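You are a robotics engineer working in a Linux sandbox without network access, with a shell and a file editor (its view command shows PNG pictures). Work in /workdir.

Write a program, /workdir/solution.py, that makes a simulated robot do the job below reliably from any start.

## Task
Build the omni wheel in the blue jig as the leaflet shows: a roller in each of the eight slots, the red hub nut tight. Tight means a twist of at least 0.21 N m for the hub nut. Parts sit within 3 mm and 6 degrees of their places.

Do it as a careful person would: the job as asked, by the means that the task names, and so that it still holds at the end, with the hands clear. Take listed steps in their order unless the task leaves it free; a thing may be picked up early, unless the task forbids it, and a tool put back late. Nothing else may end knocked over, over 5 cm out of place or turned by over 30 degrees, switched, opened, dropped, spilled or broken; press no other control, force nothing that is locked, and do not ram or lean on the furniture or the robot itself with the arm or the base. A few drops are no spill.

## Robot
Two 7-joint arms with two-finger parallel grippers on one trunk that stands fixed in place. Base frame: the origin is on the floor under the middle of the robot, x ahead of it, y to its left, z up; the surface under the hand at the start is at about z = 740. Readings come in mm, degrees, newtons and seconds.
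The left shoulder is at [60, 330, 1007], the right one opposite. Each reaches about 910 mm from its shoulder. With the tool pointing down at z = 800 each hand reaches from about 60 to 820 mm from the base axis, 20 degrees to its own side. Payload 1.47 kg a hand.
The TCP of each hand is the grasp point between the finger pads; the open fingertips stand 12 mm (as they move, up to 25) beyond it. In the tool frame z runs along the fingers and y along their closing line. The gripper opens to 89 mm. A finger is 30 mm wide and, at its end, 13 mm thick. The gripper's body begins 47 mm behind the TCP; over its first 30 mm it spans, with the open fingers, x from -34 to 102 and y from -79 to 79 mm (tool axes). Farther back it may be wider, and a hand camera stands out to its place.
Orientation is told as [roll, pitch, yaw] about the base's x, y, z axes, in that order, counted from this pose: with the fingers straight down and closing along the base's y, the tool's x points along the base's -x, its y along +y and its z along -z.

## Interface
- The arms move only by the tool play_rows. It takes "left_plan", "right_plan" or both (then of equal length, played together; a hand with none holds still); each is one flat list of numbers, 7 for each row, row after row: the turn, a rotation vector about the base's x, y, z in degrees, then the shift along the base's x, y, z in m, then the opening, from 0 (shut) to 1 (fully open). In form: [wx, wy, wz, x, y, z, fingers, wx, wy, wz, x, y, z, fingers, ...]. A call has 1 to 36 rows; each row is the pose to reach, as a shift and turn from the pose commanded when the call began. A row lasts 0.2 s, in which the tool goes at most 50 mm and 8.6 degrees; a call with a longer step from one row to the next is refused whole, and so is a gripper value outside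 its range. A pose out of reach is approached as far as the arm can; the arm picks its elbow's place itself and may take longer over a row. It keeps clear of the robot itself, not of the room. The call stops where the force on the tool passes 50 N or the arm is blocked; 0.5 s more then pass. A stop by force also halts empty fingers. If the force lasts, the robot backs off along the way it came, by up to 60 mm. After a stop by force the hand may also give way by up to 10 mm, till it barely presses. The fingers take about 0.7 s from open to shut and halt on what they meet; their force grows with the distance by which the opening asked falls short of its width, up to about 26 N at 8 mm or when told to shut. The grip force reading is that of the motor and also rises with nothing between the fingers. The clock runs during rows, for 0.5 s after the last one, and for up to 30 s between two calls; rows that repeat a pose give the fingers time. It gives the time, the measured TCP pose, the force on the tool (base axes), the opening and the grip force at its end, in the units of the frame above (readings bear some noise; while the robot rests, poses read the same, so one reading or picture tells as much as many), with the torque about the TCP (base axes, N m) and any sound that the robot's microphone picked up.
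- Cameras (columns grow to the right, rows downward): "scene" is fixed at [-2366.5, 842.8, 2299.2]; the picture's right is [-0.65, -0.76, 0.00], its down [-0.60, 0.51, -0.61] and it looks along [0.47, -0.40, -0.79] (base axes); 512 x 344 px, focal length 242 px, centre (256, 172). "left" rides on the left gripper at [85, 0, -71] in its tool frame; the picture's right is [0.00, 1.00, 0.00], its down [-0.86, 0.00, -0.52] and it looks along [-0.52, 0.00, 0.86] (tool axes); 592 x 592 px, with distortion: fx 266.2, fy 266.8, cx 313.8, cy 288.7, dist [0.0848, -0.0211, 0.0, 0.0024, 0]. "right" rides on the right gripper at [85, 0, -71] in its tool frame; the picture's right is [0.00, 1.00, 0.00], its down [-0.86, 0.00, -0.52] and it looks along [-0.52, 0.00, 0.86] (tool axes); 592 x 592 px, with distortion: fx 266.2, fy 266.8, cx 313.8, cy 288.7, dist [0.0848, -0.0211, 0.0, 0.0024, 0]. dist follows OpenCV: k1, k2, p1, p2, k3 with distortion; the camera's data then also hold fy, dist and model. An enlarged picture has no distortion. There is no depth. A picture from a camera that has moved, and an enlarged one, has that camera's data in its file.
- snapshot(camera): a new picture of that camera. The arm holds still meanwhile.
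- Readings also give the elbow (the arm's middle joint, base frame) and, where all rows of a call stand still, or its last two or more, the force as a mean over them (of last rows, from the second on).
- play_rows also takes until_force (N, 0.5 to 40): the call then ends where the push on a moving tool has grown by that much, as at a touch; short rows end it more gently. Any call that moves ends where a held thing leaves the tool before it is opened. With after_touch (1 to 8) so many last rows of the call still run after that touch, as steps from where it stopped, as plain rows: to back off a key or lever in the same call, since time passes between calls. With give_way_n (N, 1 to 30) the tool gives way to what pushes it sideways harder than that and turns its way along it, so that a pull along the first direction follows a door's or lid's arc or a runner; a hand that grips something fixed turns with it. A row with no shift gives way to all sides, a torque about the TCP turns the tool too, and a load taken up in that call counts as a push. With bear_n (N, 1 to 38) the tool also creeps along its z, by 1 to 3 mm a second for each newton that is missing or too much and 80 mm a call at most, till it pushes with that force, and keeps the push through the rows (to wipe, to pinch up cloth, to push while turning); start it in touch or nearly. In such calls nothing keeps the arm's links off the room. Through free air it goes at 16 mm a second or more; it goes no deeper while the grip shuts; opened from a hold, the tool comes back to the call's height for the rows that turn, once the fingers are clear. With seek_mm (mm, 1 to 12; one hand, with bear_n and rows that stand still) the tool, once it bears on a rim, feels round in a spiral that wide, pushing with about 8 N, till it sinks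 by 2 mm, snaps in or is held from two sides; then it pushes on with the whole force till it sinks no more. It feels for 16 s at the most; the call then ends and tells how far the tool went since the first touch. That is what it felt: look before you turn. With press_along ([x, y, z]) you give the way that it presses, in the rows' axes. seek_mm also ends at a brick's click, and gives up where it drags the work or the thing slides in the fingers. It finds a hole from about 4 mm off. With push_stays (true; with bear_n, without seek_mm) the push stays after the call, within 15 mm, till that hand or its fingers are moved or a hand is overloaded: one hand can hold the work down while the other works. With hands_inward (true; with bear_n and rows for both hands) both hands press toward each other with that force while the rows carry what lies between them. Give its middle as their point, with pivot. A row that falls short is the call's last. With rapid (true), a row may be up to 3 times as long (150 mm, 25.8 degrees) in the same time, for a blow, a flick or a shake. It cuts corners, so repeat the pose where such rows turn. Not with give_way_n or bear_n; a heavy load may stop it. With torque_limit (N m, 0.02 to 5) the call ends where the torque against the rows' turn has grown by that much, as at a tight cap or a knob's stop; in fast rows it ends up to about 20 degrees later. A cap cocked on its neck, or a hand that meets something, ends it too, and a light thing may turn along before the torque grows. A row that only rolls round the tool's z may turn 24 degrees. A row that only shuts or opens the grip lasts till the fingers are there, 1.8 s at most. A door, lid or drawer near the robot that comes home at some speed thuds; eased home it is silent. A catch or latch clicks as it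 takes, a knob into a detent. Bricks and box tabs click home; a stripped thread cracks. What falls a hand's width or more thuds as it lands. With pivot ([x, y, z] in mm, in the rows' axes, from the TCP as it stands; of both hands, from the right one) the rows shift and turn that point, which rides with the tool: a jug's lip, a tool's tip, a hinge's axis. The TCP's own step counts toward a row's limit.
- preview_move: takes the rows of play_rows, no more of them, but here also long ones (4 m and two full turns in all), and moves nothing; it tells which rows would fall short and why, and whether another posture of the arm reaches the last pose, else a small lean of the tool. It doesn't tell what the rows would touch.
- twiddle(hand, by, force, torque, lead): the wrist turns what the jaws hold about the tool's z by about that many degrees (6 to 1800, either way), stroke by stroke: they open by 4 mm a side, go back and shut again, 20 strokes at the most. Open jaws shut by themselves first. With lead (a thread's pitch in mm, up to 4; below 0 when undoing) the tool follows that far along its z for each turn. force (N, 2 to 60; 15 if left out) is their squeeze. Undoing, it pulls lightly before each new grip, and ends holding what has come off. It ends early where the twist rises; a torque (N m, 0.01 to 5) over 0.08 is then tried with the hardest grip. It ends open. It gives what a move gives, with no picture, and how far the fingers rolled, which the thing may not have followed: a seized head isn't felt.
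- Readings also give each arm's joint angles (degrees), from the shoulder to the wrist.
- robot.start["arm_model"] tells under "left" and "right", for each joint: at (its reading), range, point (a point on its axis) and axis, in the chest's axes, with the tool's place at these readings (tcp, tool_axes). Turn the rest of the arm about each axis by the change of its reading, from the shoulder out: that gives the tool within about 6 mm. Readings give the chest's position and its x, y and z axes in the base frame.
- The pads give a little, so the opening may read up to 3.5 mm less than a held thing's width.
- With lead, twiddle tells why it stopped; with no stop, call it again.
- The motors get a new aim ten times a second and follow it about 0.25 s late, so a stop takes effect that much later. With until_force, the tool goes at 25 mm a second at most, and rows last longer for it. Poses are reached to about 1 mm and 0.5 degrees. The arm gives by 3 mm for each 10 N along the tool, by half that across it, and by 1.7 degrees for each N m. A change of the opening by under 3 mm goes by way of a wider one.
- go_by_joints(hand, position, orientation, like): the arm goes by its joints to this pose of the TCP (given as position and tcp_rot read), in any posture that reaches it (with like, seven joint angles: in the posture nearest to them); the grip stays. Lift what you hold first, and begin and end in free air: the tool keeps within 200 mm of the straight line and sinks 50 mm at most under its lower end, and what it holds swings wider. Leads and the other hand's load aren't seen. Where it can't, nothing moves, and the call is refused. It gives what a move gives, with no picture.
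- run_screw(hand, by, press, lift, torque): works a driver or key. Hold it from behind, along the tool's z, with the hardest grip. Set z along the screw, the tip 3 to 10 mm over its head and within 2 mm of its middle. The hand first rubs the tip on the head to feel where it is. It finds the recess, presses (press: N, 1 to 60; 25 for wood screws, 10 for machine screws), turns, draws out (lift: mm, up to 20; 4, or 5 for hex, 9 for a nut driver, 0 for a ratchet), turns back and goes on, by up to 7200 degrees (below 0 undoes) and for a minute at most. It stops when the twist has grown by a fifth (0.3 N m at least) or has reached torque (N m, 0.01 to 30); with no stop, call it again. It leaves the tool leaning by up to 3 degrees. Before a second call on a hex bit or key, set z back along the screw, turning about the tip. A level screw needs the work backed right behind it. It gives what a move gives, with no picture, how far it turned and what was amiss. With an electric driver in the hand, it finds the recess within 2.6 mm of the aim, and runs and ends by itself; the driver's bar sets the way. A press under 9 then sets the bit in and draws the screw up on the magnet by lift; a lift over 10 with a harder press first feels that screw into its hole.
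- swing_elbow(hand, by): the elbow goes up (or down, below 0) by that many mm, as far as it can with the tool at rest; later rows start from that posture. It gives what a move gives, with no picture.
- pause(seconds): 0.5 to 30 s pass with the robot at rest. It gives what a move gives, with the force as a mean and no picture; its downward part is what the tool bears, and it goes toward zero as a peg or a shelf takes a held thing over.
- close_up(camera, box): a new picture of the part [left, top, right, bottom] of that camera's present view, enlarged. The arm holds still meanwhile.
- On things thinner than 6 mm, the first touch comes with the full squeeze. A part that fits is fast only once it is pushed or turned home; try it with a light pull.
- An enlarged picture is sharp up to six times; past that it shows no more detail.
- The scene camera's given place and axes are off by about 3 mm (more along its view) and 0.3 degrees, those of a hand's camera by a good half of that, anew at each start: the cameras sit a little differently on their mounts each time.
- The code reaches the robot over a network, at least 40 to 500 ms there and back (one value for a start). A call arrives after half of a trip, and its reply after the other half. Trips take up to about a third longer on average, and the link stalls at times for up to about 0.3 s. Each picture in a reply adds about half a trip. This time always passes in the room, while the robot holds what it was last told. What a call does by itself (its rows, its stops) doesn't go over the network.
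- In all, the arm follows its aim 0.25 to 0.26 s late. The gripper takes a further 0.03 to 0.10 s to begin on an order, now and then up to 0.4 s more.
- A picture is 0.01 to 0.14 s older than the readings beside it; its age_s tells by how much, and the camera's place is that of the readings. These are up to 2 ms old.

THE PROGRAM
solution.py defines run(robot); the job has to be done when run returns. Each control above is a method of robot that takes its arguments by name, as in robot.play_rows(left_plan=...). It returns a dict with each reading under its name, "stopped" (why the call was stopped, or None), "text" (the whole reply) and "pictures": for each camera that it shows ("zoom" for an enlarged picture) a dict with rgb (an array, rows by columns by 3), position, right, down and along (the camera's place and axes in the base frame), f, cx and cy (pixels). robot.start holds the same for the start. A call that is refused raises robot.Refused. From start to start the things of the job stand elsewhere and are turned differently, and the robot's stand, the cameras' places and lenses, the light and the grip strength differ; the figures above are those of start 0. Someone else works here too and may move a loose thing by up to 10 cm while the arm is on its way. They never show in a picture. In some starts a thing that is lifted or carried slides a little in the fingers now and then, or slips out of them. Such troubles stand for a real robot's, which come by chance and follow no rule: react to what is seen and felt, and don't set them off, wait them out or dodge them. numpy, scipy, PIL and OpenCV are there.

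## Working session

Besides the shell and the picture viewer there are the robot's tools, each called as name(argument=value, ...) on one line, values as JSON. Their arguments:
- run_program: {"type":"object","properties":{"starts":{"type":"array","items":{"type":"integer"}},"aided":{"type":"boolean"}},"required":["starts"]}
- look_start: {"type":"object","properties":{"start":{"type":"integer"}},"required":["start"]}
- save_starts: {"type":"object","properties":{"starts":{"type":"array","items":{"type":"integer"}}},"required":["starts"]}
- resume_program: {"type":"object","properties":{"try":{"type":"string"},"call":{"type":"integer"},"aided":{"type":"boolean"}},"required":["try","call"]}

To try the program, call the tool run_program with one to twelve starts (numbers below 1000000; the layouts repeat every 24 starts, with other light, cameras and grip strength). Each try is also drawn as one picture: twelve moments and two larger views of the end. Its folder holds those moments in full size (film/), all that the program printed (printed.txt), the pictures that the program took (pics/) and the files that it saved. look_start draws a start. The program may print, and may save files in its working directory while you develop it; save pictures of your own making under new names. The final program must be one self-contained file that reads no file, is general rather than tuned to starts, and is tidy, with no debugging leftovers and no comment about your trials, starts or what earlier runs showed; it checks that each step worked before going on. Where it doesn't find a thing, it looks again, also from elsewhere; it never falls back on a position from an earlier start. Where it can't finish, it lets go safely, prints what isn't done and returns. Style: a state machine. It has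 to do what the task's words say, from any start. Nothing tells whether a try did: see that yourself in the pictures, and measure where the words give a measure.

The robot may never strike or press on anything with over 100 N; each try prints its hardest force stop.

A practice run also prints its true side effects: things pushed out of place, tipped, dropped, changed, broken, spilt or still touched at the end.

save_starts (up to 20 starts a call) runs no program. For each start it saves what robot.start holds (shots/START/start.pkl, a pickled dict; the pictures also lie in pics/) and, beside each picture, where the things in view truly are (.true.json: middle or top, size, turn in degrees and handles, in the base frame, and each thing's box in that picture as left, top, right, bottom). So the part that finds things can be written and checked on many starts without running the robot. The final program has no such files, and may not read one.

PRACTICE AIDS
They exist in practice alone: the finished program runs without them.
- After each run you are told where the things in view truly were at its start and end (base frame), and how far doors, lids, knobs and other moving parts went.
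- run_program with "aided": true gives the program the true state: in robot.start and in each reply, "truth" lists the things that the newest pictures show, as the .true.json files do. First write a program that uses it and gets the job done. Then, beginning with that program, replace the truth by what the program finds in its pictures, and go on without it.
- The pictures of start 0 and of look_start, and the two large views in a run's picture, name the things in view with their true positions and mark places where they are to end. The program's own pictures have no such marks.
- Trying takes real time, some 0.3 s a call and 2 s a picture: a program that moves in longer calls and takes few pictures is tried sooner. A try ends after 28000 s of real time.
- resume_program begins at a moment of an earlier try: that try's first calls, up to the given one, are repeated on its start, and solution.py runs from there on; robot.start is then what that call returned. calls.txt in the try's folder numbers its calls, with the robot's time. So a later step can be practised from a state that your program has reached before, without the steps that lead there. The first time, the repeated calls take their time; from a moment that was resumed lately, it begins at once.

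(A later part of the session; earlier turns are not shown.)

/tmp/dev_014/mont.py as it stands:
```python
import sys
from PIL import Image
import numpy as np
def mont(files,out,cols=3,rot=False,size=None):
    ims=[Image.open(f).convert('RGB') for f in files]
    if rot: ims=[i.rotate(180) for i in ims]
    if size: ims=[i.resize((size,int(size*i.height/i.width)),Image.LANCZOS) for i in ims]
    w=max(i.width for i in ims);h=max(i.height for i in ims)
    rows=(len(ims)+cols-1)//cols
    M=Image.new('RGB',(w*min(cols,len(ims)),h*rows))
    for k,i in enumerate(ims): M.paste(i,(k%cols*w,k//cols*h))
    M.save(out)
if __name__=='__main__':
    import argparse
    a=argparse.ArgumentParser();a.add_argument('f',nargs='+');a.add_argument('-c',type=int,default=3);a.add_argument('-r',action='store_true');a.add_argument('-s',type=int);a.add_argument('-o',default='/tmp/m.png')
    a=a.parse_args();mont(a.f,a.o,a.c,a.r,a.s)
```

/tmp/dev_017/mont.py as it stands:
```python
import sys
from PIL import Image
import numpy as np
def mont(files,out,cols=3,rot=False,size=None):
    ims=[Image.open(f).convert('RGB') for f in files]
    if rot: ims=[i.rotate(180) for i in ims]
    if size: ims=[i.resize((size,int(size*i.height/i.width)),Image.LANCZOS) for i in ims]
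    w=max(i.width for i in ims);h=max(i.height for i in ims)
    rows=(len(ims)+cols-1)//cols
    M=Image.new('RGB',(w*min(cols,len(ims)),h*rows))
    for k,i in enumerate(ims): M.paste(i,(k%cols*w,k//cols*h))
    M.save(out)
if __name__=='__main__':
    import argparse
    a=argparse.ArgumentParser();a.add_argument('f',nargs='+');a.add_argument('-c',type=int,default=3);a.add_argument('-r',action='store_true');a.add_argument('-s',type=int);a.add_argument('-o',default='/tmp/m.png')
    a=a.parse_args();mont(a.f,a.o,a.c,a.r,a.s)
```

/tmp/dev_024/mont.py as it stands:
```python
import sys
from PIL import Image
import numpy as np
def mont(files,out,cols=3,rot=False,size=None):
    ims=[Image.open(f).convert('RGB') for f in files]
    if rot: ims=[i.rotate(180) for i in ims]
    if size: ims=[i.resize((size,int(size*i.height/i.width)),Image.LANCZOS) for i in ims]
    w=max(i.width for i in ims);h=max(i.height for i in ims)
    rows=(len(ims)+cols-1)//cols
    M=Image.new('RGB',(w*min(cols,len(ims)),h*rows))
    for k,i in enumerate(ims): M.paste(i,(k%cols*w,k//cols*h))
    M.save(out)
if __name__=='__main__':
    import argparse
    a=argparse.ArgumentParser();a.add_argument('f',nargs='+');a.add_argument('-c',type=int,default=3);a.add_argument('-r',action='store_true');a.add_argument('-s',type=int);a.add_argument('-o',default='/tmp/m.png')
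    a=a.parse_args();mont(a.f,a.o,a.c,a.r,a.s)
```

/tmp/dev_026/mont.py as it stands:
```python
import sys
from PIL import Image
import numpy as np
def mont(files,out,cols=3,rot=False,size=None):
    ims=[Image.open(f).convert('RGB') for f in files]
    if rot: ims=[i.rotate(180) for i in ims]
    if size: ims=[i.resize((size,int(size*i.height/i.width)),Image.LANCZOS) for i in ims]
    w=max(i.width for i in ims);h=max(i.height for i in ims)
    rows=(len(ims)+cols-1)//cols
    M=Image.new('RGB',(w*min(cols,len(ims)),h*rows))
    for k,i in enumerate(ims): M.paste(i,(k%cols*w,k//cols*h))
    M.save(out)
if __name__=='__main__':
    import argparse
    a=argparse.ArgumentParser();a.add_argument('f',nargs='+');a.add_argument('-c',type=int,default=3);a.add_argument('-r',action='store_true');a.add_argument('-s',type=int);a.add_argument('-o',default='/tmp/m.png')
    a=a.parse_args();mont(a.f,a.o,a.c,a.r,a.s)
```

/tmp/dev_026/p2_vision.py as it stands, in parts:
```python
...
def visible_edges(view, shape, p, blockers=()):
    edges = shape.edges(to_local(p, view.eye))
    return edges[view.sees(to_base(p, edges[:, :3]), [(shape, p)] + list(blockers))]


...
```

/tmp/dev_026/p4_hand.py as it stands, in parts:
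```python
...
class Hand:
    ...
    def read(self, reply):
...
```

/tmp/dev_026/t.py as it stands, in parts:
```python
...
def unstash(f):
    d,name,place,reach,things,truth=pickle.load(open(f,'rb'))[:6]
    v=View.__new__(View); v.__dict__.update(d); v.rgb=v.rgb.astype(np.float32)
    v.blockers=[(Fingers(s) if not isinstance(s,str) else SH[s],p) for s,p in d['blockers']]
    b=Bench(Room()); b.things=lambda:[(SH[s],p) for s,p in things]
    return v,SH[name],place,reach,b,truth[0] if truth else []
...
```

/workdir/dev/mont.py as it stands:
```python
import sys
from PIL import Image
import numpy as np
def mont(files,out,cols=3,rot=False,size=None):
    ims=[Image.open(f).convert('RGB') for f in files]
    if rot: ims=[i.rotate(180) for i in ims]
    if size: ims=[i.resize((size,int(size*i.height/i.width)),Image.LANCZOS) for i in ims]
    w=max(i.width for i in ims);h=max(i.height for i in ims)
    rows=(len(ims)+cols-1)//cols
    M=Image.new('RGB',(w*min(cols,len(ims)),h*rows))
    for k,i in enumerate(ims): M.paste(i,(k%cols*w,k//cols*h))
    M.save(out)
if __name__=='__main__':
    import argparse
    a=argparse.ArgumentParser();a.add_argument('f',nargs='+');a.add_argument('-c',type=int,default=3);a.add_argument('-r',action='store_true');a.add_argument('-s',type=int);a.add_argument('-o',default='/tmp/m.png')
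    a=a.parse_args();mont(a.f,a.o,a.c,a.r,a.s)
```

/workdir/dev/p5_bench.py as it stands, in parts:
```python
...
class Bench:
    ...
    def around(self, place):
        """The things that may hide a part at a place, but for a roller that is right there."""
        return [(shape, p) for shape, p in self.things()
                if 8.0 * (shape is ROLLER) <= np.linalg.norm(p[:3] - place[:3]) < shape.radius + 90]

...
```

```bash
cd /workdir; ls runs/031_start68 | grep -E "made|pick"; grep -E "make_out roller.*array|^tidy|^pick" runs/031_start68/log.txt | cut -c1-260; python dev/mont.py runs/031_start68/k0127_made.jpg runs/031_start68/k0129_pick.jpg runs/031_start68/k0423_made.jpg -c 3 -s 500
```

```text
k0033_pick.jpg
k0127_made.jpg
k0129_pick.jpg
k0423_made.jpg
pick lower plate [618.64 198.45 740.    -0.    -0.    39.06] [616.16 200.41 740.18   0.     0.    39.04] 0.89
make_out roller [652.  56.] [(array([636.02,  31.92, 773.77,   4.67,   5.55, 113.65]), 0.76), (array([630.28,  38.81, 762.34,  11.6 ,   5.83,  90.78]), 0.52)]
tidy roller [636.02  31.92 773.77   4.65   0.   113.2 ] ('left', array([ 614.84,   22.85,  784.08,    0.  ,   45.  , -156.8 ]))
pick roller [636.02  31.92 773.77   4.65   0.   113.2 ] [637.11  32.33 773.73   0.18   0.   115.25] 0.47
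make_out roller [641.82  33.43] [(array([632.81,  35.6 , 789.83, -15.57,   2.55, -86.73]), 0.36)]
make_out roller [786. 204.] [(array([787.22, 199.17, 767.63,  50.55,  -5.1 , -87.93]), 0.38), (array([787.41, 198.96, 776.57,  92.67, -35.78, 170.97]), 0.31), (array([787.84, 200.61, 765.39,  57.26,   8.02,  73.17]), 0.3)]
make_out roller [712.  76.] [(array([697.31,  77.7 , 788.5 ,  11.7 ,  -4.21, 127.02]), 0.38), (array([697.25,  77.67, 788.44, -11.96,   4.79, -53.27]), 0.36), (array([697.25,  77.68, 788.42, -11.88,   4.64, -53.27]), 0.36)]
make_out roller [782. 156.] [(array([ 786.14,  189.01,  769.44,   44.8 ,   -0.13, -168.93]), 0.48), (array([ 786.63,  189.37,  768.73,   49.07,   16.93, -137.99]), 0.53), (array([785.98, 188.97, 769.81,  48.71, -18.15, 168.21]), 0.54)]
make_out roller [754. 236.] [(array([778.36, 204.31, 768.52,  40.59,  -9.79,  12.41]), 0.47)]
make_out roller [784. 208.] [(array([787.17, 199.01, 769.55,  49.79,  -3.92, -89.57]), 0.3), (array([786.91, 200.64, 756.66,  63.98,   8.88,  73.39]), 0.33), (array([787.71, 199.65, 757.25,  48.11,  -0.57,  50.98]), 0.36)]
make_out roller [712.  32.] [(array([ 697.5 ,   21.73,  791.38,   -4.23,   -6.01, -128.4 ]), 0.37)]
make_out roller [888. -34.] [(array([ 938.75,  -36.01,  743.91,   -3.46,    9.35, -177.84]), 0.72), (array([938.81, -37.28, 743.63,   5.82,  -8.78,  -5.42]), 0.64), (array([937.21, -35.77, 745.84,   4.35,  -7.42,   8.56]), 0.56)]
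tidy roller [938.75 -36.01 743.91   3.42   0.     2.72] None
```

View /tmp/m.png

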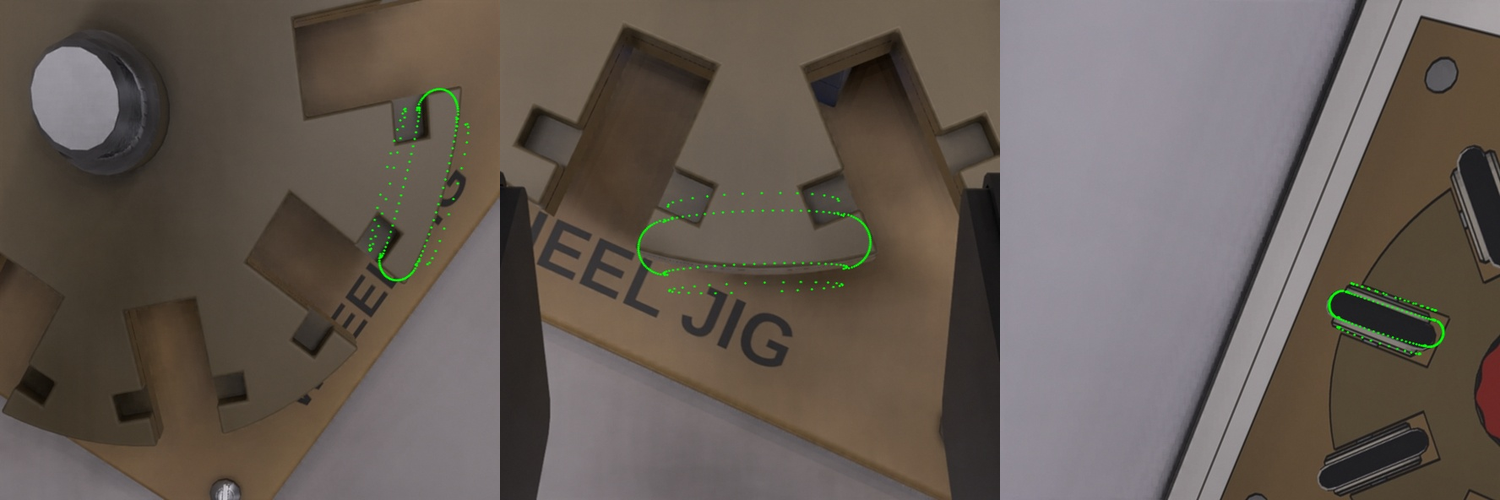

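```bash
cd /workdir; cat dev/t.py; ls runs/031_start68/*.pkl | head -60 | tr '\n' ' '; ls runs/0[23]*/*.pkl | wc -l
```

```text
import sys,pickle,json,os; sys.path.insert(0,'/workdir/dev')
import geo
from geo import load,save
for f in sorted(os.listdir('/workdir/dev')):
    if f.startswith('p') and f[1].isdigit() and f.endswith('.py'): exec(compile(open('/workdir/dev/'+f).read(),f,'exec'))
np.set_printoptions(linewidth=200,suppress=True,precision=2)
def draw(view,items,blockers=(),zoom=1):
    im=cv2.resize(view.rgb.astype(np.uint8),None,fx=zoom,fy=zoom,interpolation=cv2.INTER_CUBIC)
    for sh,p in items:
        e=visible_edges(view,sh,p,blockers)
        for u in view.project(to_base(p,e[:,:3])): cv2.circle(im,tuple(np.round(((u+.5)*zoom-.5)*16).astype(int)),14,(0,255,0),-1,cv2.LINE_AA,4)
    return im
def V(pic,mount=np.zeros(6),blockers=()):
    return View(pic,np.array(pic['position'],float),np.c_[pic['right'],pic['down'],pic['along']],mount,blockers,None)
SH={s.name:s for s in (JIG,LOWER,UPPER,NUT,ROLLER,RACK)}
def unstash(f):
    d,name,place,reach,things,truth=pickle.load(open(f,'rb'))[:6]
    v=View.__new__(View); v.__dict__.update(d); v.rgb=v.rgb.astype(np.float32)
    v.blockers=[(Fingers(s) if not isinstance(s,str) else SH[s],p) for s,p in d['blockers']]
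    b=Bench(Room()); b.things=lambda:[(SH[s],p) for s,p in things]
    return v,SH[name],place,reach,b,truth[0] if truth else []
def dbg(*a): pass
def keep(*a): pass
def stash(*a): pass
def pic_of(run,call):
    import glob
    calls=[int(l.split()[0]) for l in open(run+'/calls.txt') if l.split()[-1] in('close_up','snapshot')]
    files=sorted(f for f in glob.glob(run+'/pics/*.png') if not os.path.basename(f).startswith('000'))
    files.sort(key=lambda f:int(os.path.basename(f).split('_')[0]))
    assert len(calls)==len(files),(len(calls),len(files))
    return load(files[calls.index(call)])
runs/031_start68/s0085.pkl runs/031_start68/s0088.pkl runs/031_start68/s0091.pkl runs/031_start68/s0094.pkl runs/031_start68/s0097.pkl runs/031_start68/s0100.pkl runs/031_start68/s0103.pkl runs/031_start68/s0108.pkl runs/031_start68/s0111.pkl runs/031_start68/s0114.pkl runs/031_start68/s0121.pkl runs/031_start68/s0124.pkl runs/031_start68/s0127.pkl runs/031_start68/s0151.pkl runs/031_start68/s0154.pkl runs/031_start68/s0157.pkl runs/031_start68/s0160.pkl runs/031_start68/s0163.pkl runs/031_start68/s0166.pkl runs/031_start68/s0169.pkl runs/031_start68/s0174.pkl runs/031_start68/s0177.pkl runs/031_start68/s0184.pkl runs/031_start68/s0187.pkl runs/031_start68/s0190.pkl runs/031_start68/s0195.pkl runs/031_start68/s0198.pkl runs/031_start68/s0201.pkl runs/031_start68/s0204.pkl runs/031_start68/s0207.pkl runs/031_start68/s0216.pkl runs/031_start68/s0219.pkl runs/031_start68/s0225.pkl runs/031_start68/s0228.pkl runs/031_start68/s0234.pkl runs/031_start68/s0237.pkl runs/031_start68/s0247.pkl runs/031_start68/s0250.pkl runs/031_start68/s0258.pkl runs/031_start68/s0261.pkl runs/031_start68/s0279.pkl runs/031_start68/s0282.pkl runs/031_start68/s0285.pkl runs/031_start68/s0288.pkl runs/031_start68/s0291.pkl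 runs/031_start68/s0294.pkl runs/031_start68/s0297.pkl runs/031_start68/s0302.pkl runs/031_start68/s0305.pkl runs/031_start68/s0312.pkl runs/031_start68/s0315.pkl runs/031_start68/s0318.pkl runs/031_start68/s0321.pkl runs/031_start68/s0326.pkl runs/031_start68/s0329.pkl runs/031_start68/s0332.pkl runs/031_start68/s0335.pkl runs/031_start68/s0344.pkl runs/031_start68/s0347.pkl runs/031_start68/s0350.pkl 423
```

```bash
cd /workdir; cat > /tmp/vis.py <<'EOF'
exec(open('/workdir/dev/t.py').read())
import glob,re
num=lambda s:[float(x) for x in re.findall(r'-?\d+\.?\d*',s)]
for f in sorted(glob.glob('/workdir/runs/0[23]*/log.txt')):
    d=os.path.dirname(f); pk=sorted(glob.glob(d+'/s0*.pkl'))
    lines=[l for l in open(f) if l.startswith('make_out')]
    if len(lines)!=len(pk): continue
    for l,p in zip(lines,pk):
        if 'roller' not in l or 'array' not in l: continue
        fits=[num(x) for x in re.findall(r'array\(\[(.*?\]\), [\d.]+)',l)]
        best=max(fits,key=lambda v:v[6])
        if best[6]<0.6: continue
        try: v,sh,place,reach,b,_=unstash(p)
        except Exception as e: print(e); continue
        q=np.array(best[:6])
        a=len(visible_edges(v,sh,q,b.around(q))); n=len(visible_edges(v,sh,q))
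        print(p[14:],q,best[6],a,n,round(a/max(n,1),2))
EOF
python /tmp/vis.py
```

```text
021_start0/s0076.pkl [691.98 -30.23 750.27  55.9   -2.08 -61.41] 0.83 172 172 1.0
021_start0/s0090.pkl [635.92 -60.49 752.69  -0.21   1.13  66.43] 0.83 189 189 1.0
021_start0/s0133.pkl [665.13   8.91 763.95  -6.29   6.48 144.26] 0.65 65 191 0.34
021_start0/s0142.pkl [ 605.79 -122.96  750.37   57.19  -10.52  -31.  ] 0.81 173 173 1.0
021_start0/s0156.pkl [600.08 -84.69 753.29  -0.2   -0.05 -75.87] 0.9 189 189 1.0
021_start0/s0186.pkl [ 614.62 -101.66  749.4    56.28    4.99   86.  ] 0.87 160 160 1.0
021_start0/s0200.pkl [612.98 -72.4  753.21  -0.19  -0.18 -73.34] 0.89 188 188 1.0
021_start0/s0232.pkl [ 649.74  -78.15  749.58   62.92   21.71 -153.98] 0.9 160 160 1.0
021_start0/s0246.pkl [636.44 -59.73 753.27  -0.15  -0.61 -75.36] 0.89 188 188 1.0
021_start13/s0077.pkl [ 641.25 -123.82  749.18   56.     -3.31 -176.18] 0.9 159 159 1.0
021_start13/s0093.pkl [ 587.14 -141.76  752.34   -0.69    1.6   -65.81] 0.87 192 192 1.0
021_start13/s0125.pkl [ 641.74  -45.94  791.65   88.2     1.02 -173.36] 0.89 180 180 1.0
021_start13/s0140.pkl [590.74 -37.19 749.58  59.95 -18.18 -30.63] 0.87 160 160 1.0
021_start13/s0171.pkl [ 585.5  -363.36  770.27   -2.57    9.49  -99.15] 0.7 186 190 0.98
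021_start13/s0195.pkl [ 590.05 -331.81  779.32   -2.91    0.41  -97.38] 0.62 190 190 1.0
021_start13/s0235.pkl [590.75 -37.23 750.11  59.48 -16.9  -28.36] 0.87 161 161 1.0
021_start13/s0249.pkl [576.17 -48.86 752.9   -0.3    0.31 -95.27] 0.87 190 190 1.0
021_start13/s0279.pkl [654.32 -73.03 792.32  92.92   0.43 -89.6 ] 0.87 180 180 1.0
021_start13/s0294.pkl [ 574.72  -93.78  752.7    -0.37   -0.33 -103.44] 0.89 187 187 1.0
021_start13/s0323.pkl [686.6  -27.7  795.86  57.57  10.   -62.84] 0.89 141 141 1.0
021_start13/s0339.pkl [635.64  59.63 752.55   0.16   0.2   66.03] 0.91 190 190 1.0
021_start7/s0118.pkl [703.   -75.22 792.26  90.69   3.67 -48.18] 0.94 65 65 1.0
021_start7/s0134.pkl [ 682.03    3.72  749.2    55.98   -1.94 -117.55] 0.89 160 160 1.0
021_start7/s0149.pkl [660.74  11.74 752.45  -0.19   0.21 104.86] 0.88 192 192 1.0
021_start7/s0184.pkl [ 812.94 -185.65  768.09    2.48   -5.94   63.11] 0.6 184 192 0.96
021_start7/s0190.pkl [ 762.91 -303.55  770.35    3.04  -10.28   66.07] 0.71 157 159 0.99
021_start7/s0217.pkl [ 747.53 -313.93  759.09   -0.91    1.05 -113.52] 0.86 194 194 1.0
021_start7/s0231.pkl [ 761.16 -358.61  747.77   59.47   13.52 -115.35] 0.83 158 158 1.0
021_start7/s0248.pkl [ 730.93 -366.95  749.27   57.94  -13.78  170.72] 0.8 160 160 1.0
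021_start7/s0262.pkl [ 720.27 -384.46  751.61    0.9    -2.48  -74.3 ] 0.82 191 191 1.0
021_start7/s0296.pkl [ 780.01 -236.54  759.84   -0.08    0.64 -113.25] 0.85 194 194 1.0
021_start7/s0320.pkl [682.4  -56.44 769.49 -10.24  -5.    98.36] 0.92 45 163 0.28
021_start7/s0344.pkl [ 779.9  -236.43  760.35    1.48   -1.79   66.49] 0.91 191 191 1.0
021_start7/s0350.pkl [ 721.01 -246.22  748.76   58.82  -12.83   -4.52] 0.85 163 163 1.0
021_start7/s0380.pkl [678.74 -56.18 768.28  -1.54  -6.54  82.84] 0.92 84 193 0.44
021_start7/s0405.pkl [ 779.92 -236.7   759.71   -1.45    2.17 -113.65] 0.92 192 192 1.0
021_start7/s0433.pkl [ 720.79 -248.66  748.74   57.14  -10.59  -35.78] 0.85 161 161 1.0
021_start7/s0457.pkl [ 721.1  -248.53  748.66   56.53   -7.06  -30.52] 0.85 165 165 1.0
021_start7/s0480.pkl [ 720.9  -248.39  748.79   56.49    6.91   -9.58] 0.86 164 164 1.0
021_start7/s0503.pkl [ 720.67 -248.55  748.38   56.43    7.11   -9.57] 0.87 167 167 1.0
021_start7/s0526.pkl [ 721.12 -248.52  748.96   56.05   -6.89  -29.97] 0.84 169 169 1.0
022_start14/s0202.pkl [637.84 -99.98 782.94  -0.16   5.18  -0.19] 0.95 178 182 0.98
022_start14/s0224.pkl [576.87 -95.37 753.57   1.03  -0.47  75.26] 0.85 193 193 1.0
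022_start20/s0220.pkl [650.75  19.91 782.42  -0.09   4.11  45.16] 0.92 171 180 0.95
022_start20/s0244.pkl [ 575.81   12.89  752.28   -0.39    0.06 -105.3 ] 0.87 189 189 1.0
023_start26/s0193.pkl [652.96 -32.76 791.35  33.61  -2.36  39.35] 0.93 153 153 1.0
023_start26/s0213.pkl [ 635.93 -107.75  751.99   -0.25   -0.05  -75.02] 0.89 188 188 1.0
024_start44/s0138.pkl [ 572.97 -110.22  749.35   60.66   17.87  164.02] 0.88 160 160 1.0
024_start44/s0154.pkl [576.24 -82.6  752.45   0.71  -0.14 105.35] 0.83 192 192 1.0
024_start45/s0220.pkl [ 734.46 -170.2   748.82   58.03   12.78 -159.88] 0.88 159 159 1.0
024_start45/s0236.pkl [ 648.51 -218.45  752.47   -0.12   -1.02  -83.55] 0.82 192 192 1.0
024_start46/s0171.pkl [ 640.19 -175.69  748.54   66.23   25.19   10.93] 0.91 161 161 1.0
024_start46/s0185.pkl [ 623.61 -201.32  752.29   -0.33   -0.09  -83.93] 0.9 187 187 1.0
025_start40/s0151.pkl [685.23 178.63 749.41  55.29   0.86 -60.87] 0.85 161 161 1.0
025_start40/s0166.pkl [697.2  167.94 751.78   1.18  -0.7  -75.49] 0.85 193 193 1.0
029_start25/s0160.pkl [ 602.92 -177.5   750.4    59.13  -19.94   28.42] 0.88 162 162 1.0
029_start25/s0177.pkl [ 590.13 -191.37  752.1    -0.3     1.69  -96.77] 0.9 190 190 1.0
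029_start57/s0156.pkl [695.93 -30.07 749.77  56.27   0.63 -10.62] 0.91 161 161 1.0
029_start57/s0170.pkl [636.81 -60.38 753.45  -0.04  -0.11 -75.6 ] 0.88 188 188 1.0
030_start48/s0169.pkl [815.61 -92.83 752.45  -0.38   0.77   7.02] 0.9 197 197 1.0
030_start51/s0132.pkl [ 570.51 -398.34  759.42    1.38    2.13 -106.32] 0.97 192 192 1.0
030_start57/s0152.pkl [ 631.16 -180.15  749.44  122.81    9.57   62.41] 0.9 161 161 1.0
030_start57/s0181.pkl [ 655.29 -138.86  749.51   58.04   13.6  -122.04] 0.89 160 160 1.0
030_start57/s0197.pkl [635.83 -58.9  752.39  -0.37  -0.95 -74.49] 0.83 192 192 1.0
031_start68/s0127.pkl [636.02  31.92 773.77   4.67   5.55 113.65] 0.76 102 188 0.54
031_start68/s0423.pkl [ 938.75  -36.01  743.91   -3.46    9.35 -177.84] 0.72 195 195 1.0
031_start71/s0175.pkl [ 816.74 -176.04  749.05   92.81  -33.54   62.32] 0.79 161 161 1.0
031_start71/s0192.pkl [ 715.01 -197.64  749.4    55.45   -0.38  -89.66] 0.89 160 160 1.0
031_start71/s0206.pkl [ 683.81 -205.63  752.74    0.32   -0.05   74.44] 0.88 190 190 1.0
```

```bash
cd /workdir; ls dev; wc -l dev/p*.py; cat dev/mk.sh; cat dev/ed.py
```

```text
base.py
dbg.py
drop_x.py
ed.py
ev.sh
geo.py
layouts.pkl
lg.sh
mk.sh
mont.py
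p1_geometry.py
p2_vision.py
p3_find.py
p4_hand.py
p5_bench.py
p6_job.py
sum.sh
t.py
   396 dev/p1_geometry.py
   230 dev/p2_vision.py
   171 dev/p3_find.py
   373 dev/p4_hand.py
   394 dev/p5_bench.py
   554 dev/p6_job.py
  2118 total
#!/bin/bash
cd /workdir; cat dev/p[1-6]*.py dev/dbg.py "$@" > solution.py; python -c "import ast;ast.parse(open('/workdir/solution.py').read())"
import glob
def sub(a, b):
    hits = [f for f in sorted(glob.glob('/workdir/dev/p[1-9]_*.py')) if a in open(f).read()]
    assert len(hits) == 1 and open(hits[0]).read().count(a) == 1, (hits, a[:80])
    s = open(hits[0]).read(); open(hits[0], 'w').write(s.replace(a, b))
def span(a, b, new):
    hits = [f for f in sorted(glob.glob('/workdir/dev/p[1-9]_*.py')) if a in open(f).read()]
    assert len(hits) == 1 and open(hits[0]).read().count(a) == 1, (hits, a[:80])
    s = open(hits[0]).read(); i = s.index(a); j = s.index(b, i + 1) if b else len(s)
    open(hits[0], 'w').write(s[:i] + new + s[j:])
```

```bash
cd /workdir; cat dev/p6_job.py
```

```text
# ---------------------------------------------------------------- the job

State = enum.Enum("State", "SURVEY CALIBRATE INSPECT SEARCH TIDY TAKE_LOWER SET_LOWER TAKE_ROLLER SET_ROLLER "
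                           "TAKE_UPPER SET_UPPER TAKE_NUT START_NUT TIGHTEN LOOSEN CHECK_NUT RECOVER LEAVE END")


class Job:
    """The state machine. Each state is a method that returns the next state."""
    MOST_VISITS = {State.SURVEY: 15, State.RECOVER: 18, State.TIDY: 16, State.TIGHTEN: 8}
    VANTAGES = [pose(540, 170, 1080, 0, -10, 10), pose(610, 40, 1020, 0, 0, -10), pose(610, 380, 1020, 0, 0, 30),
                pose(660, 200, 980, 0, -5, 90), pose(560, 100, 980, 0, 0, 150)]
    THREAD_PITCH, TWIST, TEST_TWIST = 1.75, 0.32, 0.26

    def __init__(self, robot):
        self.robot, self.room = robot, Room()
        self.hands = [Hand(robot, name, self.room) for name in ("left", "right")]
        self.bench = Bench(self.room)
        self.hand = self.hands[0]
        self.transfer = self.lost_at = None
        self.inspected = self.tight = False
        self.failed_searches = 0

    def run(self):
        state, visits = State.SURVEY, collections.Counter()
        while state is not State.END:
            visits[state] += 1
            if visits[state] > self.MOST_VISITS.get(state, 40):
                state = State.LEAVE
            dbg('STATE', state.name, CALLS[0])  # DBG
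            try:
                self.bench.chart_tops()
                state = getattr(self, state.name.lower())()
            except (Trouble, self.robot.Refused) as trouble:
                print(f"{state.name}: {trouble}")
                dbg('TROUBLE', trouble)  # DBG
                state = State.END if state is State.LEAVE else State.RECOVER
        undone = self.undone()
        print("Not done: " + ", ".join(undone) if undone else "The wheel is built and its nut is tight.")

    def undone(self):
        bench = self.bench
        steps = [("the lower plate", bench.wheel is not None),
                 (f"{8 - len(bench.filled)} of the rollers", len(bench.filled) == 8),
                 ("the upper plate", bench.cover is not None), ("the hub nut", bench.nut is not None),
                 ("tightening the nut", self.tight)]
        return [name for name, done in steps if not done]

    def next_step(self):
        bench, shape = self.bench, self.bench.needed()
        if any(hand.jig is None for hand in self.hands):
            return State.CALIBRATE
        if shape is not ROLLER and bench.lacks(shape):
            return State.SEARCH
        if shape in bench.loose and not bench.lies_ready(shape):
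            return State.TIDY
        if bench.wheel is not None and not self.inspected:
            return State.INSPECT
        if bench.lacks(shape):
            return State.SEARCH
        return {LOWER: State.TAKE_LOWER, ROLLER: State.TAKE_ROLLER, UPPER: State.TAKE_UPPER, NUT: State.TAKE_NUT,
                None: State.LEAVE if self.tight else State.TIGHTEN}[shape]

    def use(self, hand):
        """Clears the bench for one hand."""
        for other in self.hands:
            if other is not hand:
                other.park()
        hand.settle()
        self.hand = hand
        return hand

    def nearest_hand(self, place):
        return max(self.hands, key=lambda hand: hand.slack(pose(*place[:2], TABLE + 80)) + 8 * (hand is self.hand))

    # ---- looking round

    def look_down_on(self, place, distance):
        """Brings a camera over a place. Returns its hand; None if the place is out of reach."""
        hand = self.use(self.nearest_hand(place))
        hand.opening = Hand.OPEN
        viewpoint = hand.best_viewpoint(place, distance)
        if viewpoint is None:
            return None
        hand.travel(viewpoint)
        return hand

    def look_round(self):
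        """Yields wide views of the bench from one place after another, each with its hand."""
        if self.lost_at is not None and self.look_down_on(self.lost_at, 270.0):
            yield self.hand, self.hand.snapshot()
        for vantage, hand in itertools.product(self.VANTAGES[1:] + self.VANTAGES[:1], self.hands):
            self.use(hand).opening = Hand.OPEN
            hand.travel(vantage * [1, hand.side, 1, 1, 1, hand.side])
            yield hand, hand.snapshot()

    def survey(self):
        bench = self.bench
        for hand in self.hands:
            vantage = self.VANTAGES[0] * [1, hand.side, 1, 1, 1, hand.side]
            hand.opening = Hand.OPEN
            if hand.pose[2] < TABLE + 220:
                hand.settle()
                hand.travel(vantage)
            else:
                hand.take_posture(vantage)
        views = [hand.snapshot() for hand in self.hands]
        leaflet = find_leaflet([BenchMap(view, 1.0) for view in views])
        self.room.leaflet = self.room.leaflet if leaflet is None else leaflet
        dbg('leaflet', leaflet)  # DBG
        bench.forget()
        self.inspected = False
        for hand, view in zip(self.hands, views):
            bench.scan(hand, view)
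        more = self.look_round()
        while bench.lacks(JIG):
            sight = next(more, None)
            if sight is None:
                raise Trouble("the jig is not found")
            bench.scan(*sight)
        return self.next_step()

    def calibrate(self):
        """Each hand looks at the jig from several sides, to learn how its camera is mounted."""
        jig = self.bench.jig
        hand = self.use(min((hand for hand in self.hands if hand.jig is None), key=lambda h: h.slack(raised(jig, 80))))
        top = raised(jig, JIG_TOP)
        options = hand.viewpoints(top, 175.0) or hand.viewpoints(top, 260.0)
        sightings = []
        for k in np.linspace(0, len(options) - 1, 4).astype(int) if options else ():
            hand.travel(options[k])
            view = hand.look(top, 36.0)
            found, quality = identify(view, JIG, jig, 9.0, LOOSE)
            if quality > Bench.SURE[JIG]:
                sightings.append((view, found))
        if len(sightings) < 3:
            raise Trouble(f"the {hand.name} camera does not make out the jig")
        found, mount, quality = fit_mount(sightings, JIG, jig, [5, 5, 0.05, 0, 0, 3])
        dbg('calibrate', hand.name, found, mount, quality)  # DBG
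        if quality < 0.6:
            raise Trouble(f"the {hand.name} camera's views of the jig disagree")
        hand.jig, hand.mount, self.bench.jig = found, mount, found
        return self.next_step()

    def measure_wheel(self, view, spread=FLAT):
        """Fits the lower plate in the jig, where it has some play."""
        bench, rollers = self.bench, self.bench.seated_rollers()
        guess = np.r_[bench.wheel[:2], TABLE + JIG_TOP - FOOT, 0, 0, bench.wheel[5]]
        guess = search(view, LOWER, turned(guess, np.arange(-4.5, 4.6, 1.5)), grid_of(2.0, 1.0), rollers)
        found, quality = fit(view, LOWER, guess, spread, rollers)
        dbg('wheel', self.hand.name, found, round(quality, 2))  # DBG
        keep(view, [(LOWER, found)], 'wheel')  # DBG
        if quality < 0.4 or abs(found[2] - guess[2]) > 3.0 or tilt_of(found) > 3.0:
            raise Trouble("the lower plate is not seen seated in the jig")
        bench.wheel = found

    def roller_seated(self, view, slot):
        seat = wheel_seat(self.bench.wheel, slot)
        found, quality = roller_near(view, seat, self.bench.around(seat))
        dbg('seated', slot, to_local(seat, found[:3]), wrap(found[3:] - seat[3:]), 1, round(quality, 2))  # DBG
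        keep(view, [(ROLLER, found)], f'seated{slot}')  # DBG
        return quality > 0.4 and np.all(np.abs(to_local(seat, found[:3])[:2]) < [2.0, 2.6])

    def measure_cover(self, view):
        """Whether the upper plate lies on the lower one, slot over slot."""
        bench, target = self.bench, raised(self.bench.wheel, LOWER_TOP)
        rollers = bench.seated_rollers()
        guess = search(view, UPPER, turned(target, np.arange(-4.5, 4.6, 1.5)), grid_of(2.0, 1.0), rollers)
        found, quality = fit(view, UPPER, guess, FREE, rollers)
        dbg('cover', found, target, round(quality, 2))  # DBG
        keep(view, [(UPPER, found)], 'cover')  # DBG
        if quality < 0.45 or abs(found[2] - target[2]) > 2.0 or tilt_of(found) > 2.5:
            return False
        bench.wheel[:2], bench.cover = found[:2], found
        return True

    def inspect(self):
        """Looks at what is built so far."""
        bench, top = self.bench, raised(self.bench.wheel, LOWER_TOP)
        if not self.look_down_on(top, 170.0):
            raise Trouble("no camera can be brought over the wheel")
        view = self.hand.look(top, 62.0)
        if bench.cover is None:
            self.measure_wheel(view)
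            bench.filled = {slot for slot in range(8) if self.roller_seated(view, slot)}
        elif not self.measure_cover(view) and bench.nut is None:
            bench.cover = None
            raise Trouble("the upper plate has left its place")
        self.inspected = True
        return self.next_step()

    def examine(self, shape, place):
        """Looks from nearby whether a part lies, in whatever way, near a place."""
        place, reach = pose(*place[:2], TABLE + 20), 15 + 1.1 * shape.radius
        if not self.look_down_on(place, 140 + 2 * shape.radius):
            return
        self.bench.scan(self.hand, self.hand.snapshot())
        if self.bench.lacks(shape):
            self.bench.make_out(self.hand.look(place, reach + shape.radius), shape, place, reach)

    def search(self):
        """Looks for the next part from one place after another, and closely at all that might be it."""
        bench, shape, examined = self.bench, self.bench.needed(), []
        likely = [p for p in (self.lost_at, bench.jig) if p is not None]
        for hand, view in self.look_round():
            bench.scan(hand, view)
            places = bench.suspects(view, shape)[:5]
            for place in likely + places if shape in (LOWER, UPPER) else places + likely:
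                if bench.lacks(shape) and all(apart(place, other) > 0.8 * shape.radius for other in examined):
                    examined.append(place)
                    self.examine(shape, place)
            if not bench.lacks(shape):
                return self.next_step()
        return self.start_over(f"the {shape.name} is not found")

    def start_over(self, reason):
        """Takes stock again when a part cannot be had, but not for ever."""
        print(reason.capitalize() + ".")
        self.failed_searches += 1
        return State.SURVEY if self.failed_searches < 3 else State.LEAVE

    # ---- plates and nut

    def pick(self, shape, grasp):
        """Picks up a loose part, after a last look from just above it."""
        bench, part, hand = self.bench, self.bench.loose[shape], self.use(grasp.hand)
        flat, top = shape is not ROLLER and lies_flat(part), [0, 0, shape.top]
        hand.opening = grasp.opening
        hand.travel(raised(grasp.pose, HOVER))
        view = hand.look(to_base(part, top), shape.radius + 12)
        others = [thing for thing in bench.around(part) if thing[1] is not part]
        if flat:
            found, quality = identify(view, shape, part, 7.0, FLAT, others)
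        else:
            found, quality = fit(view, shape, part, FREE, others, (2.5, 1.6, 1.0, 0.6))
            found = at_rest(shape, found, view.eye)
        dbg('pick', shape.name, part, found, round(quality, 2))  # DBG
        keep(view, [(shape, found)], 'pick')  # DBG
        if quality < Bench.SURE[shape] - 0.1 * (not flat) or abs(tilt_of(found) - tilt_of(part)) > 90:
            bench.misses.append((shape, part))
            raise Trouble(f"the {shape.name} is not where it was")
        goal = grasp.pose + pose(*to_base(found, top) - to_base(part, top))
        hand.take(Load(shape, compose(inverse(goal), found), grasp.width), goal, 16.0 if shape is UPPER else 28.0)
        hand.rise(15.0)
        bench.lift(shape)

    def put_down(self):
        """Sets the load on bare table, as upright as can be and where it is easy to take again."""
        hand, shape = self.hand, self.hand.load.shape
        takers = [h for h in self.hands if h.slack(raised(self.bench.jig, 110)) > 0] or self.hands
        level = np.clip(hand.load.level_pitch(), *PITCHES[[0, -1]])
        slack = 20 if abs(level - hand.load.level_pitch()) < 30 else 110
        spots = sorted(self.bench.free_spots(max(shape.radius + 6, 42.0), hand.pose),
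                       key=lambda spot: max(h.slack(raised(spot, 110)) for h in takers) < slack)
        pitches = (level, 0.85 * level, level / 2, 0.0, level + 12, level - 12)
        goals = (resting_pose(hand, spot, pitch) for pitch in pitches for spot in spots)
        goal = next((goal for goal in goals if goal is not None), None)
        if goal is None:
            raise Trouble(f"there is no room to set down the {shape.name}")
        hand.travel(raised(goal, 30.0))
        hand.feel(raised(goal, -8.0), 2.5, 3.0)
        place = pose(*compose(hand.pose, hand.load.hold)[:2], TABLE)
        dbg('put down', compose(hand.pose, hand.load.hold))  # DBG
        hand.release(6.0)
        hand.rise(HOVER)
        return place

    def tidy(self):
        """Moves the next part to where it stands upright and within easy reach."""
        shape = self.bench.needed()
        part = self.bench.loose[shape]
        small = shape in (ROLLER, NUT)
        grasp = plan_small_grasp(self.hands, shape, part) if small else plan_grasp(self.hands, shape, part, LEANS)
        dbg('tidy', shape.name, part, grasp and (grasp[0].name, grasp[1]))  # DBG
        if grasp is None:
            return self.start_over(f"the {shape.name} lies where the fingers cannot take it")
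        self.pick(shape, grasp)
        self.hand.measure_load()
        self.lost_at = self.put_down()
        self.examine(shape, self.lost_at)
        return self.next_step()

    def fetch(self, shape, target, leans):
        """Picks up a part with a hand that can bring it to a target. Returns whether there was one."""
        grasp = plan_grasp(self.hands, shape, self.bench.loose[shape], leans, target)
        dbg('fetch', shape.name, grasp and (grasp[0].name, grasp[1]))  # DBG
        if grasp is not None:
            self.pick(shape, grasp)
        return grasp is not None

    def lower_onto(self, target, turns, hover, entry, seeking):
        """Brings the load down on a target, turned by one of the turns. Returns how far above it that ended.

        The load is measured at the hover height; from the entry height on it may meet something.
        """
        hand = self.hand

        def goal():
            best = handiest(hand, [compose(p, inverse(hand.load.hold)) for p in turned(target, turns)])
            if best is None:
                raise Trouble(f"the {hand.name} hand cannot bring the {hand.load.shape.name} to its place")
            return best

        hand.travel(raised(goal(), hover))
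        hand.measure_load()
        end = goal()
        if apart(hand.aim, end) + abs(wrap(hand.aim[5] - end[5])) > 4:
            hand.travel(raised(end, hover))
        hand.move(raised(end, entry + 5), 12.0)
        hand.feel(raised(end, -2.5), 4.0, 2.0)
        if seeking and hand.pose[2] > end[2] + 2.0 and hand.holds():
            hand.seek(6.0)
        if end[2] + 1.5 < hand.pose[2] < end[2] + entry - 2.5 and hand.holds():
            hand.feel(raised(hand.aim, end[2] - 2.5 - hand.aim[2]), 8.0, 2.0)
        dbg('lowered', compose(hand.pose, hand.load.hold), 'target', target, hand.force)  # DBG
        if not hand.holds():
            raise Trouble(f"the {hand.load.shape.name} has left the fingers")
        return hand.pose[2] - end[2]

    def take_lower(self):
        return State.SET_LOWER if self.fetch(LOWER, raised(self.bench.jig, JIG_TOP - FOOT), LEANS) else State.TIDY

    def set_lower(self):
        """The square foot under the plate cannot be seen, so both ways that it may stand are tried."""
        hand = self.hand
        target = raised(hand.jig, JIG_TOP - FOOT)
        turns = np.arange(0.0, 360.0, 90.0)
        if not any(self.lower_onto(target, turns + 45.0 * k, 35.0, FOOT, seeking=k > 5) < 3.0 for k in range(8)):
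            raise Trouble("the lower plate's foot does not enter the jig")
        self.bench.wheel = compose(hand.pose, hand.load.hold)
        hand.release(8.0)
        hand.rise(55.0)
        try:
            self.measure_wheel(hand.look(raised(self.bench.wheel, LOWER_TOP), 60.0), FREE)
        except Trouble:
            self.bench.wheel = None
            raise
        self.inspected = True
        return self.next_step()

    # ---- rollers

    def plan_transfer(self):
        """A roller's way to an empty slot; where one hand cannot go all the way, the other takes over."""
        bench = self.bench
        sources = [bench.loose[ROLLER]] if ROLLER in bench.loose else bench.rollers
        empty = [slot for slot in range(8) if slot not in bench.filled]
        hands = sorted(self.hands, key=lambda hand: -min(hand.slack(raised(p, 30)) for p in sources))
        for hand in hands:
            transfer = Transfer.plan(hand, sources, empty, bench.wheel)
            if transfer:
                return transfer
        refillable = [slot for slot in bench.filled if Transfer.plan(hands[0], sources, [slot], bench.wheel)]
        return Transfer.plan(hands[1], [wheel_seat(bench.wheel, slot) for slot in refillable], empty, bench.wheel)

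    def take_roller(self):
        bench = self.bench
        transfer = self.transfer = self.plan_transfer()
        if transfer is None:
            if ROLLER not in bench.loose:
                bench.loose[ROLLER] = bench.rollers.pop()
            return State.TIDY
        hand, source = self.use(transfer.hand), transfer.source
        dbg('transfer', hand.name, source, transfer.slot, transfer.hold, transfer.taking, transfer.setting)  # DBG
        hand.opening = ROLLER.grip_width + 9
        hand.travel(raised(roller_grasp(source, transfer.hold, transfer.taking), HOVER))
        view = hand.look(source, 30.0)
        found, quality = roller_near(view, source, bench.around(source), 5.0)
        dbg('roller', source, found, round(quality, 2))  # DBG
        keep(view, [(ROLLER, found)], 'roller')  # DBG
        if quality < 0.45:
            bench.misses.append((ROLLER, source))
            raise Trouble("the roller is not where it was")
        if source is bench.loose.get(ROLLER):
            bench.lift(ROLLER)
        bench.rollers = [p for p in bench.rollers if p is not source]
        bench.filled = {slot for slot in bench.filled if apart(wheel_seat(bench.wheel, slot), source) > 1}
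        grasp = roller_grasp(found, transfer.hold, transfer.taking)
        hand.take(Load(ROLLER, transfer.hold, ROLLER.grip_width), grasp, 14.0)
        hand.load.hold *= [1, 0, 1, 0, 0, 0]
        hand.move(raised(hand.aim, 18.0), 8.0)
        return State.SET_ROLLER

    def set_roller(self):
        bench, transfer, hand = self.bench, self.transfer, self.hand

        def seat():
            return wheel_seat(bench.wheel, transfer.slot)

        def goal():
            return roller_grasp(seat(), hand.load.hold, transfer.setting)

        for _ in range(3):
            hand.travel(raised(goal(), 26.0))
            picture = hand.close_up(seat(), 55.0)
            hand.measure_load(picture)
            self.measure_wheel(hand.view_of(picture))
            hand.move(raised(goal(), 18.0), 8.0)
            hand.feel(raised(goal(), -0.7), 4.0, 2.0)
            dbg('set', to_local(seat(), to_base(hand.pose, hand.load.hold[:3])), hand.force)  # DBG
            if hand.pose[2] - goal()[2] < 1.8:
                break
        else:
            raise Trouble("the roller does not go down into its slot")
        hand.release(2.5)
        hand.rise(HOVER)
        bench.filled.add(transfer.slot)
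        view = hand.look(seat(), 50.0)
        self.measure_wheel(view)
        if not self.roller_seated(view, transfer.slot):
            bench.filled.remove(transfer.slot)
            raise Trouble("the roller is not seen seated in its slot")
        self.inspected = len(bench.filled) < 8
        return self.next_step()

    # ---- closing the wheel

    def take_upper(self):
        return State.SET_UPPER if self.fetch(UPPER, raised(self.bench.wheel, LOWER_TOP), LEANS) else State.TIDY

    def set_upper(self):
        hand, target = self.hand, raised(self.bench.wheel, LOWER_TOP)
        turns, entry = np.arange(0.0, 360.0, 45.0), STUD_TOP - LOWER_TOP
        if not any(self.lower_onto(target, turns, entry + 9, entry, seeking=k > 1) < 1.8 for k in range(4)):
            raise Trouble("the upper plate does not go down on the rollers")
        hand.release(4.0)
        hand.rise(55.0)
        if not self.measure_cover(hand.look(raised(target, UPPER_TOP), 60.0)):
            raise Trouble("the upper plate is not seen lying on the lower one")
        return self.next_step()

    def take_nut(self):
        return State.START_NUT if self.fetch(NUT, raised(self.bench.wheel, STUD_TOP), [0.0]) else State.TIDY

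    def start_nut(self):
        hand, target = self.hand, raised(self.bench.wheel, STUD_TOP - 2.3)
        turns = np.arange(0.0, 360.0, 10.0)
        if not any(self.lower_onto(target, turns, 12.0, 3.0, seeking=False) < 1.4 for _ in range(4)):
            raise Trouble("the hub nut does not go onto the stud")
        self.bench.nut = compose(hand.pose, hand.load.hold)
        self.turn_nut(360.0, self.THREAD_PITCH, self.TWIST)
        return State.TIGHTEN

    def turn_nut(self, angle, lead, twist):
        """Turns the nut, down for angles above 0. Returns whether it met that twist."""
        hand = self.hand
        hand.load = None
        hand.read(self.robot.twiddle(hand=hand.name, by=angle, lead=lead, torque=twist))
        hand.rebase()
        dbg('twiddle', hand.pose, hand.width, hand.reply['text'].split('\n')[-4:])  # DBG
        hand.opening = NUT.grip_width + 16
        return "torque" in (hand.reply["stopped"] or "")

    def measure_nut(self):
        """Finds the nut on the stud. Returns the gap between it and the hub."""
        bench = self.bench
        view = self.hand.look(raised(bench.nut, NUT_TOP), 30.0)
        seated = pose(*bench.wheel[:2], bench.wheel[2] + LOWER_TOP + HUB_TOP)
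        shifts = lattice([-1, 0, 1], [-1, 0, 1], np.arange(-1.0, 15.0, 0.7))
        guess = search(view, NUT, turned(seated, np.arange(0.0, 30.0, 5.0)), shifts)
        found, quality = fit(view, NUT, guess, [0.6, 0.6, 2.0, 1.0, 1.0, 5.0])
        dbg('nut', found, round(quality, 2), 'gap', round(found[2] - seated[2], 2))  # DBG
        keep(view, [(NUT, found)], 'nut')  # DBG
        if quality < 0.4:
            bench.nut = None
            raise Trouble("the hub nut is not seen on the stud")
        bench.nut = found
        return found[2] - seated[2]

    def reach_for_nut(self):
        """Puts the open fingers round the nut, with the wrist in the middle of its turn. Returns the gap."""
        nut = self.bench.nut
        hand = self.use(self.nearest_hand(nut))
        hand.opening = NUT.grip_width + 16
        yaw = hand.bearing(nut) + 180 * hand.side
        if apart(hand.pose, nut) > 10:
            hand.travel(raised(upright_grasp(NUT, nut * [1, 1, 1, 0, 0, 1], yaw, 0.0), 20.0))
        gap = self.measure_nut()
        nut = self.bench.nut * [1, 1, 1, 0, 0, 1]
        grasp = hand.wound(upright_grasp(NUT, nut, yaw + wrap(nut[5] - yaw, NUT.period), 0.0))
        hand.follow(np.array([hand.aim, np.r_[grasp[:2], max(grasp[2], hand.aim[2]), grasp[3:]], grasp]))
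        return gap

    def tighten(self):
        """Runs the nut down two turns at a time, until it meets the twist or must have reached the hub."""
        gaps = []
        for _ in range(9):
            gaps.append(self.reach_for_nut())
            if len(gaps) > 2 and gaps[-3] - gaps[-1] < 1.0 and gaps[-1] > 2.0:
                print("The hub nut does not go down its thread.")
                return State.LOOSEN
            if self.turn_nut(720.0, self.THREAD_PITCH, self.TWIST) or gaps[-1] < 1.7 * self.THREAD_PITCH:
                return State.CHECK_NUT
        raise Trouble("the hub nut does not come down to the hub")

    def check_nut(self):
        """The nut must lie on the hub and stand a test twist."""
        if self.reach_for_nut() > 2.0:
            print("The hub nut binds before it reaches the hub.")
            return State.LOOSEN
        hand = self.hand
        hand.set_opening(0.0)
        past_a_lobe = hand.aim - pose(yaw=1.4 * NUT.period)
        stopped = hand.play(np.linspace(hand.aim, past_a_lobe, 36)[1:], torque_limit=self.TEST_TWIST)
        self.tight = "torque" in (stopped or "")
        hand.set_opening(NUT.grip_width + 16)
        hand.rise(40.0 if self.tight else 1.0)
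        return self.next_step()

    def loosen(self):
        """Takes the nut off again, for a new start."""
        for _ in range(5):
            self.reach_for_nut()
            self.turn_nut(-720.0, -self.THREAD_PITCH, 2 * self.TWIST)
            hand = self.hand
            if hand.width < NUT.grip_width + 2:
                hand.opening = 0.0
                hold = pose(z=-finger_length(NUT.grip_width) - NUT.grip_height)
                hand.load, self.bench.nut = Load(NUT, hold, NUT.grip_width), None
                hand.rise(12.0)
                raise Trouble("the hub nut had to be taken off again")
        raise Trouble("the hub nut does not come off")

    # ---- after trouble, and at the end

    def recover(self):
        """Frees the hands, setting down what they hold, and takes stock."""
        hand = self.hand
        hand.read(self.robot.pause(seconds=1.0))
        hand.rebase()
        self.lost_at = pose(*to_base(hand.pose, [0, 0, -40])[:2], TABLE)
        if hand.grips_something():
            hand.rise(max(0.0, hand.lift_needed(hand.aim)))
            self.lost_at = self.put_down()
        else:
            hand.load = None
            if hand.opening < hand.width - 3:
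                hand.set_opening(hand.width + 6)
            hand.rise(max(0.0, hand.lift_needed(hand.aim)))
        return State.SURVEY

    def leave(self):
        """Takes both hands clear; what one still holds is first lowered until it rests."""
        if self.hand.grips_something():
            self.hand.feel(raised(self.hand.aim, TABLE - 5 - self.hand.load.underside(self.hand.aim)), 2.5, 3.0)
            self.hand.release(6.0)
        for hand in sorted(self.hands, key=lambda hand: hand is self.hand):
            hand.park()
        return State.END


def run(robot):
    robot = Counting(robot)  # DBG
    Job(robot).run()
```

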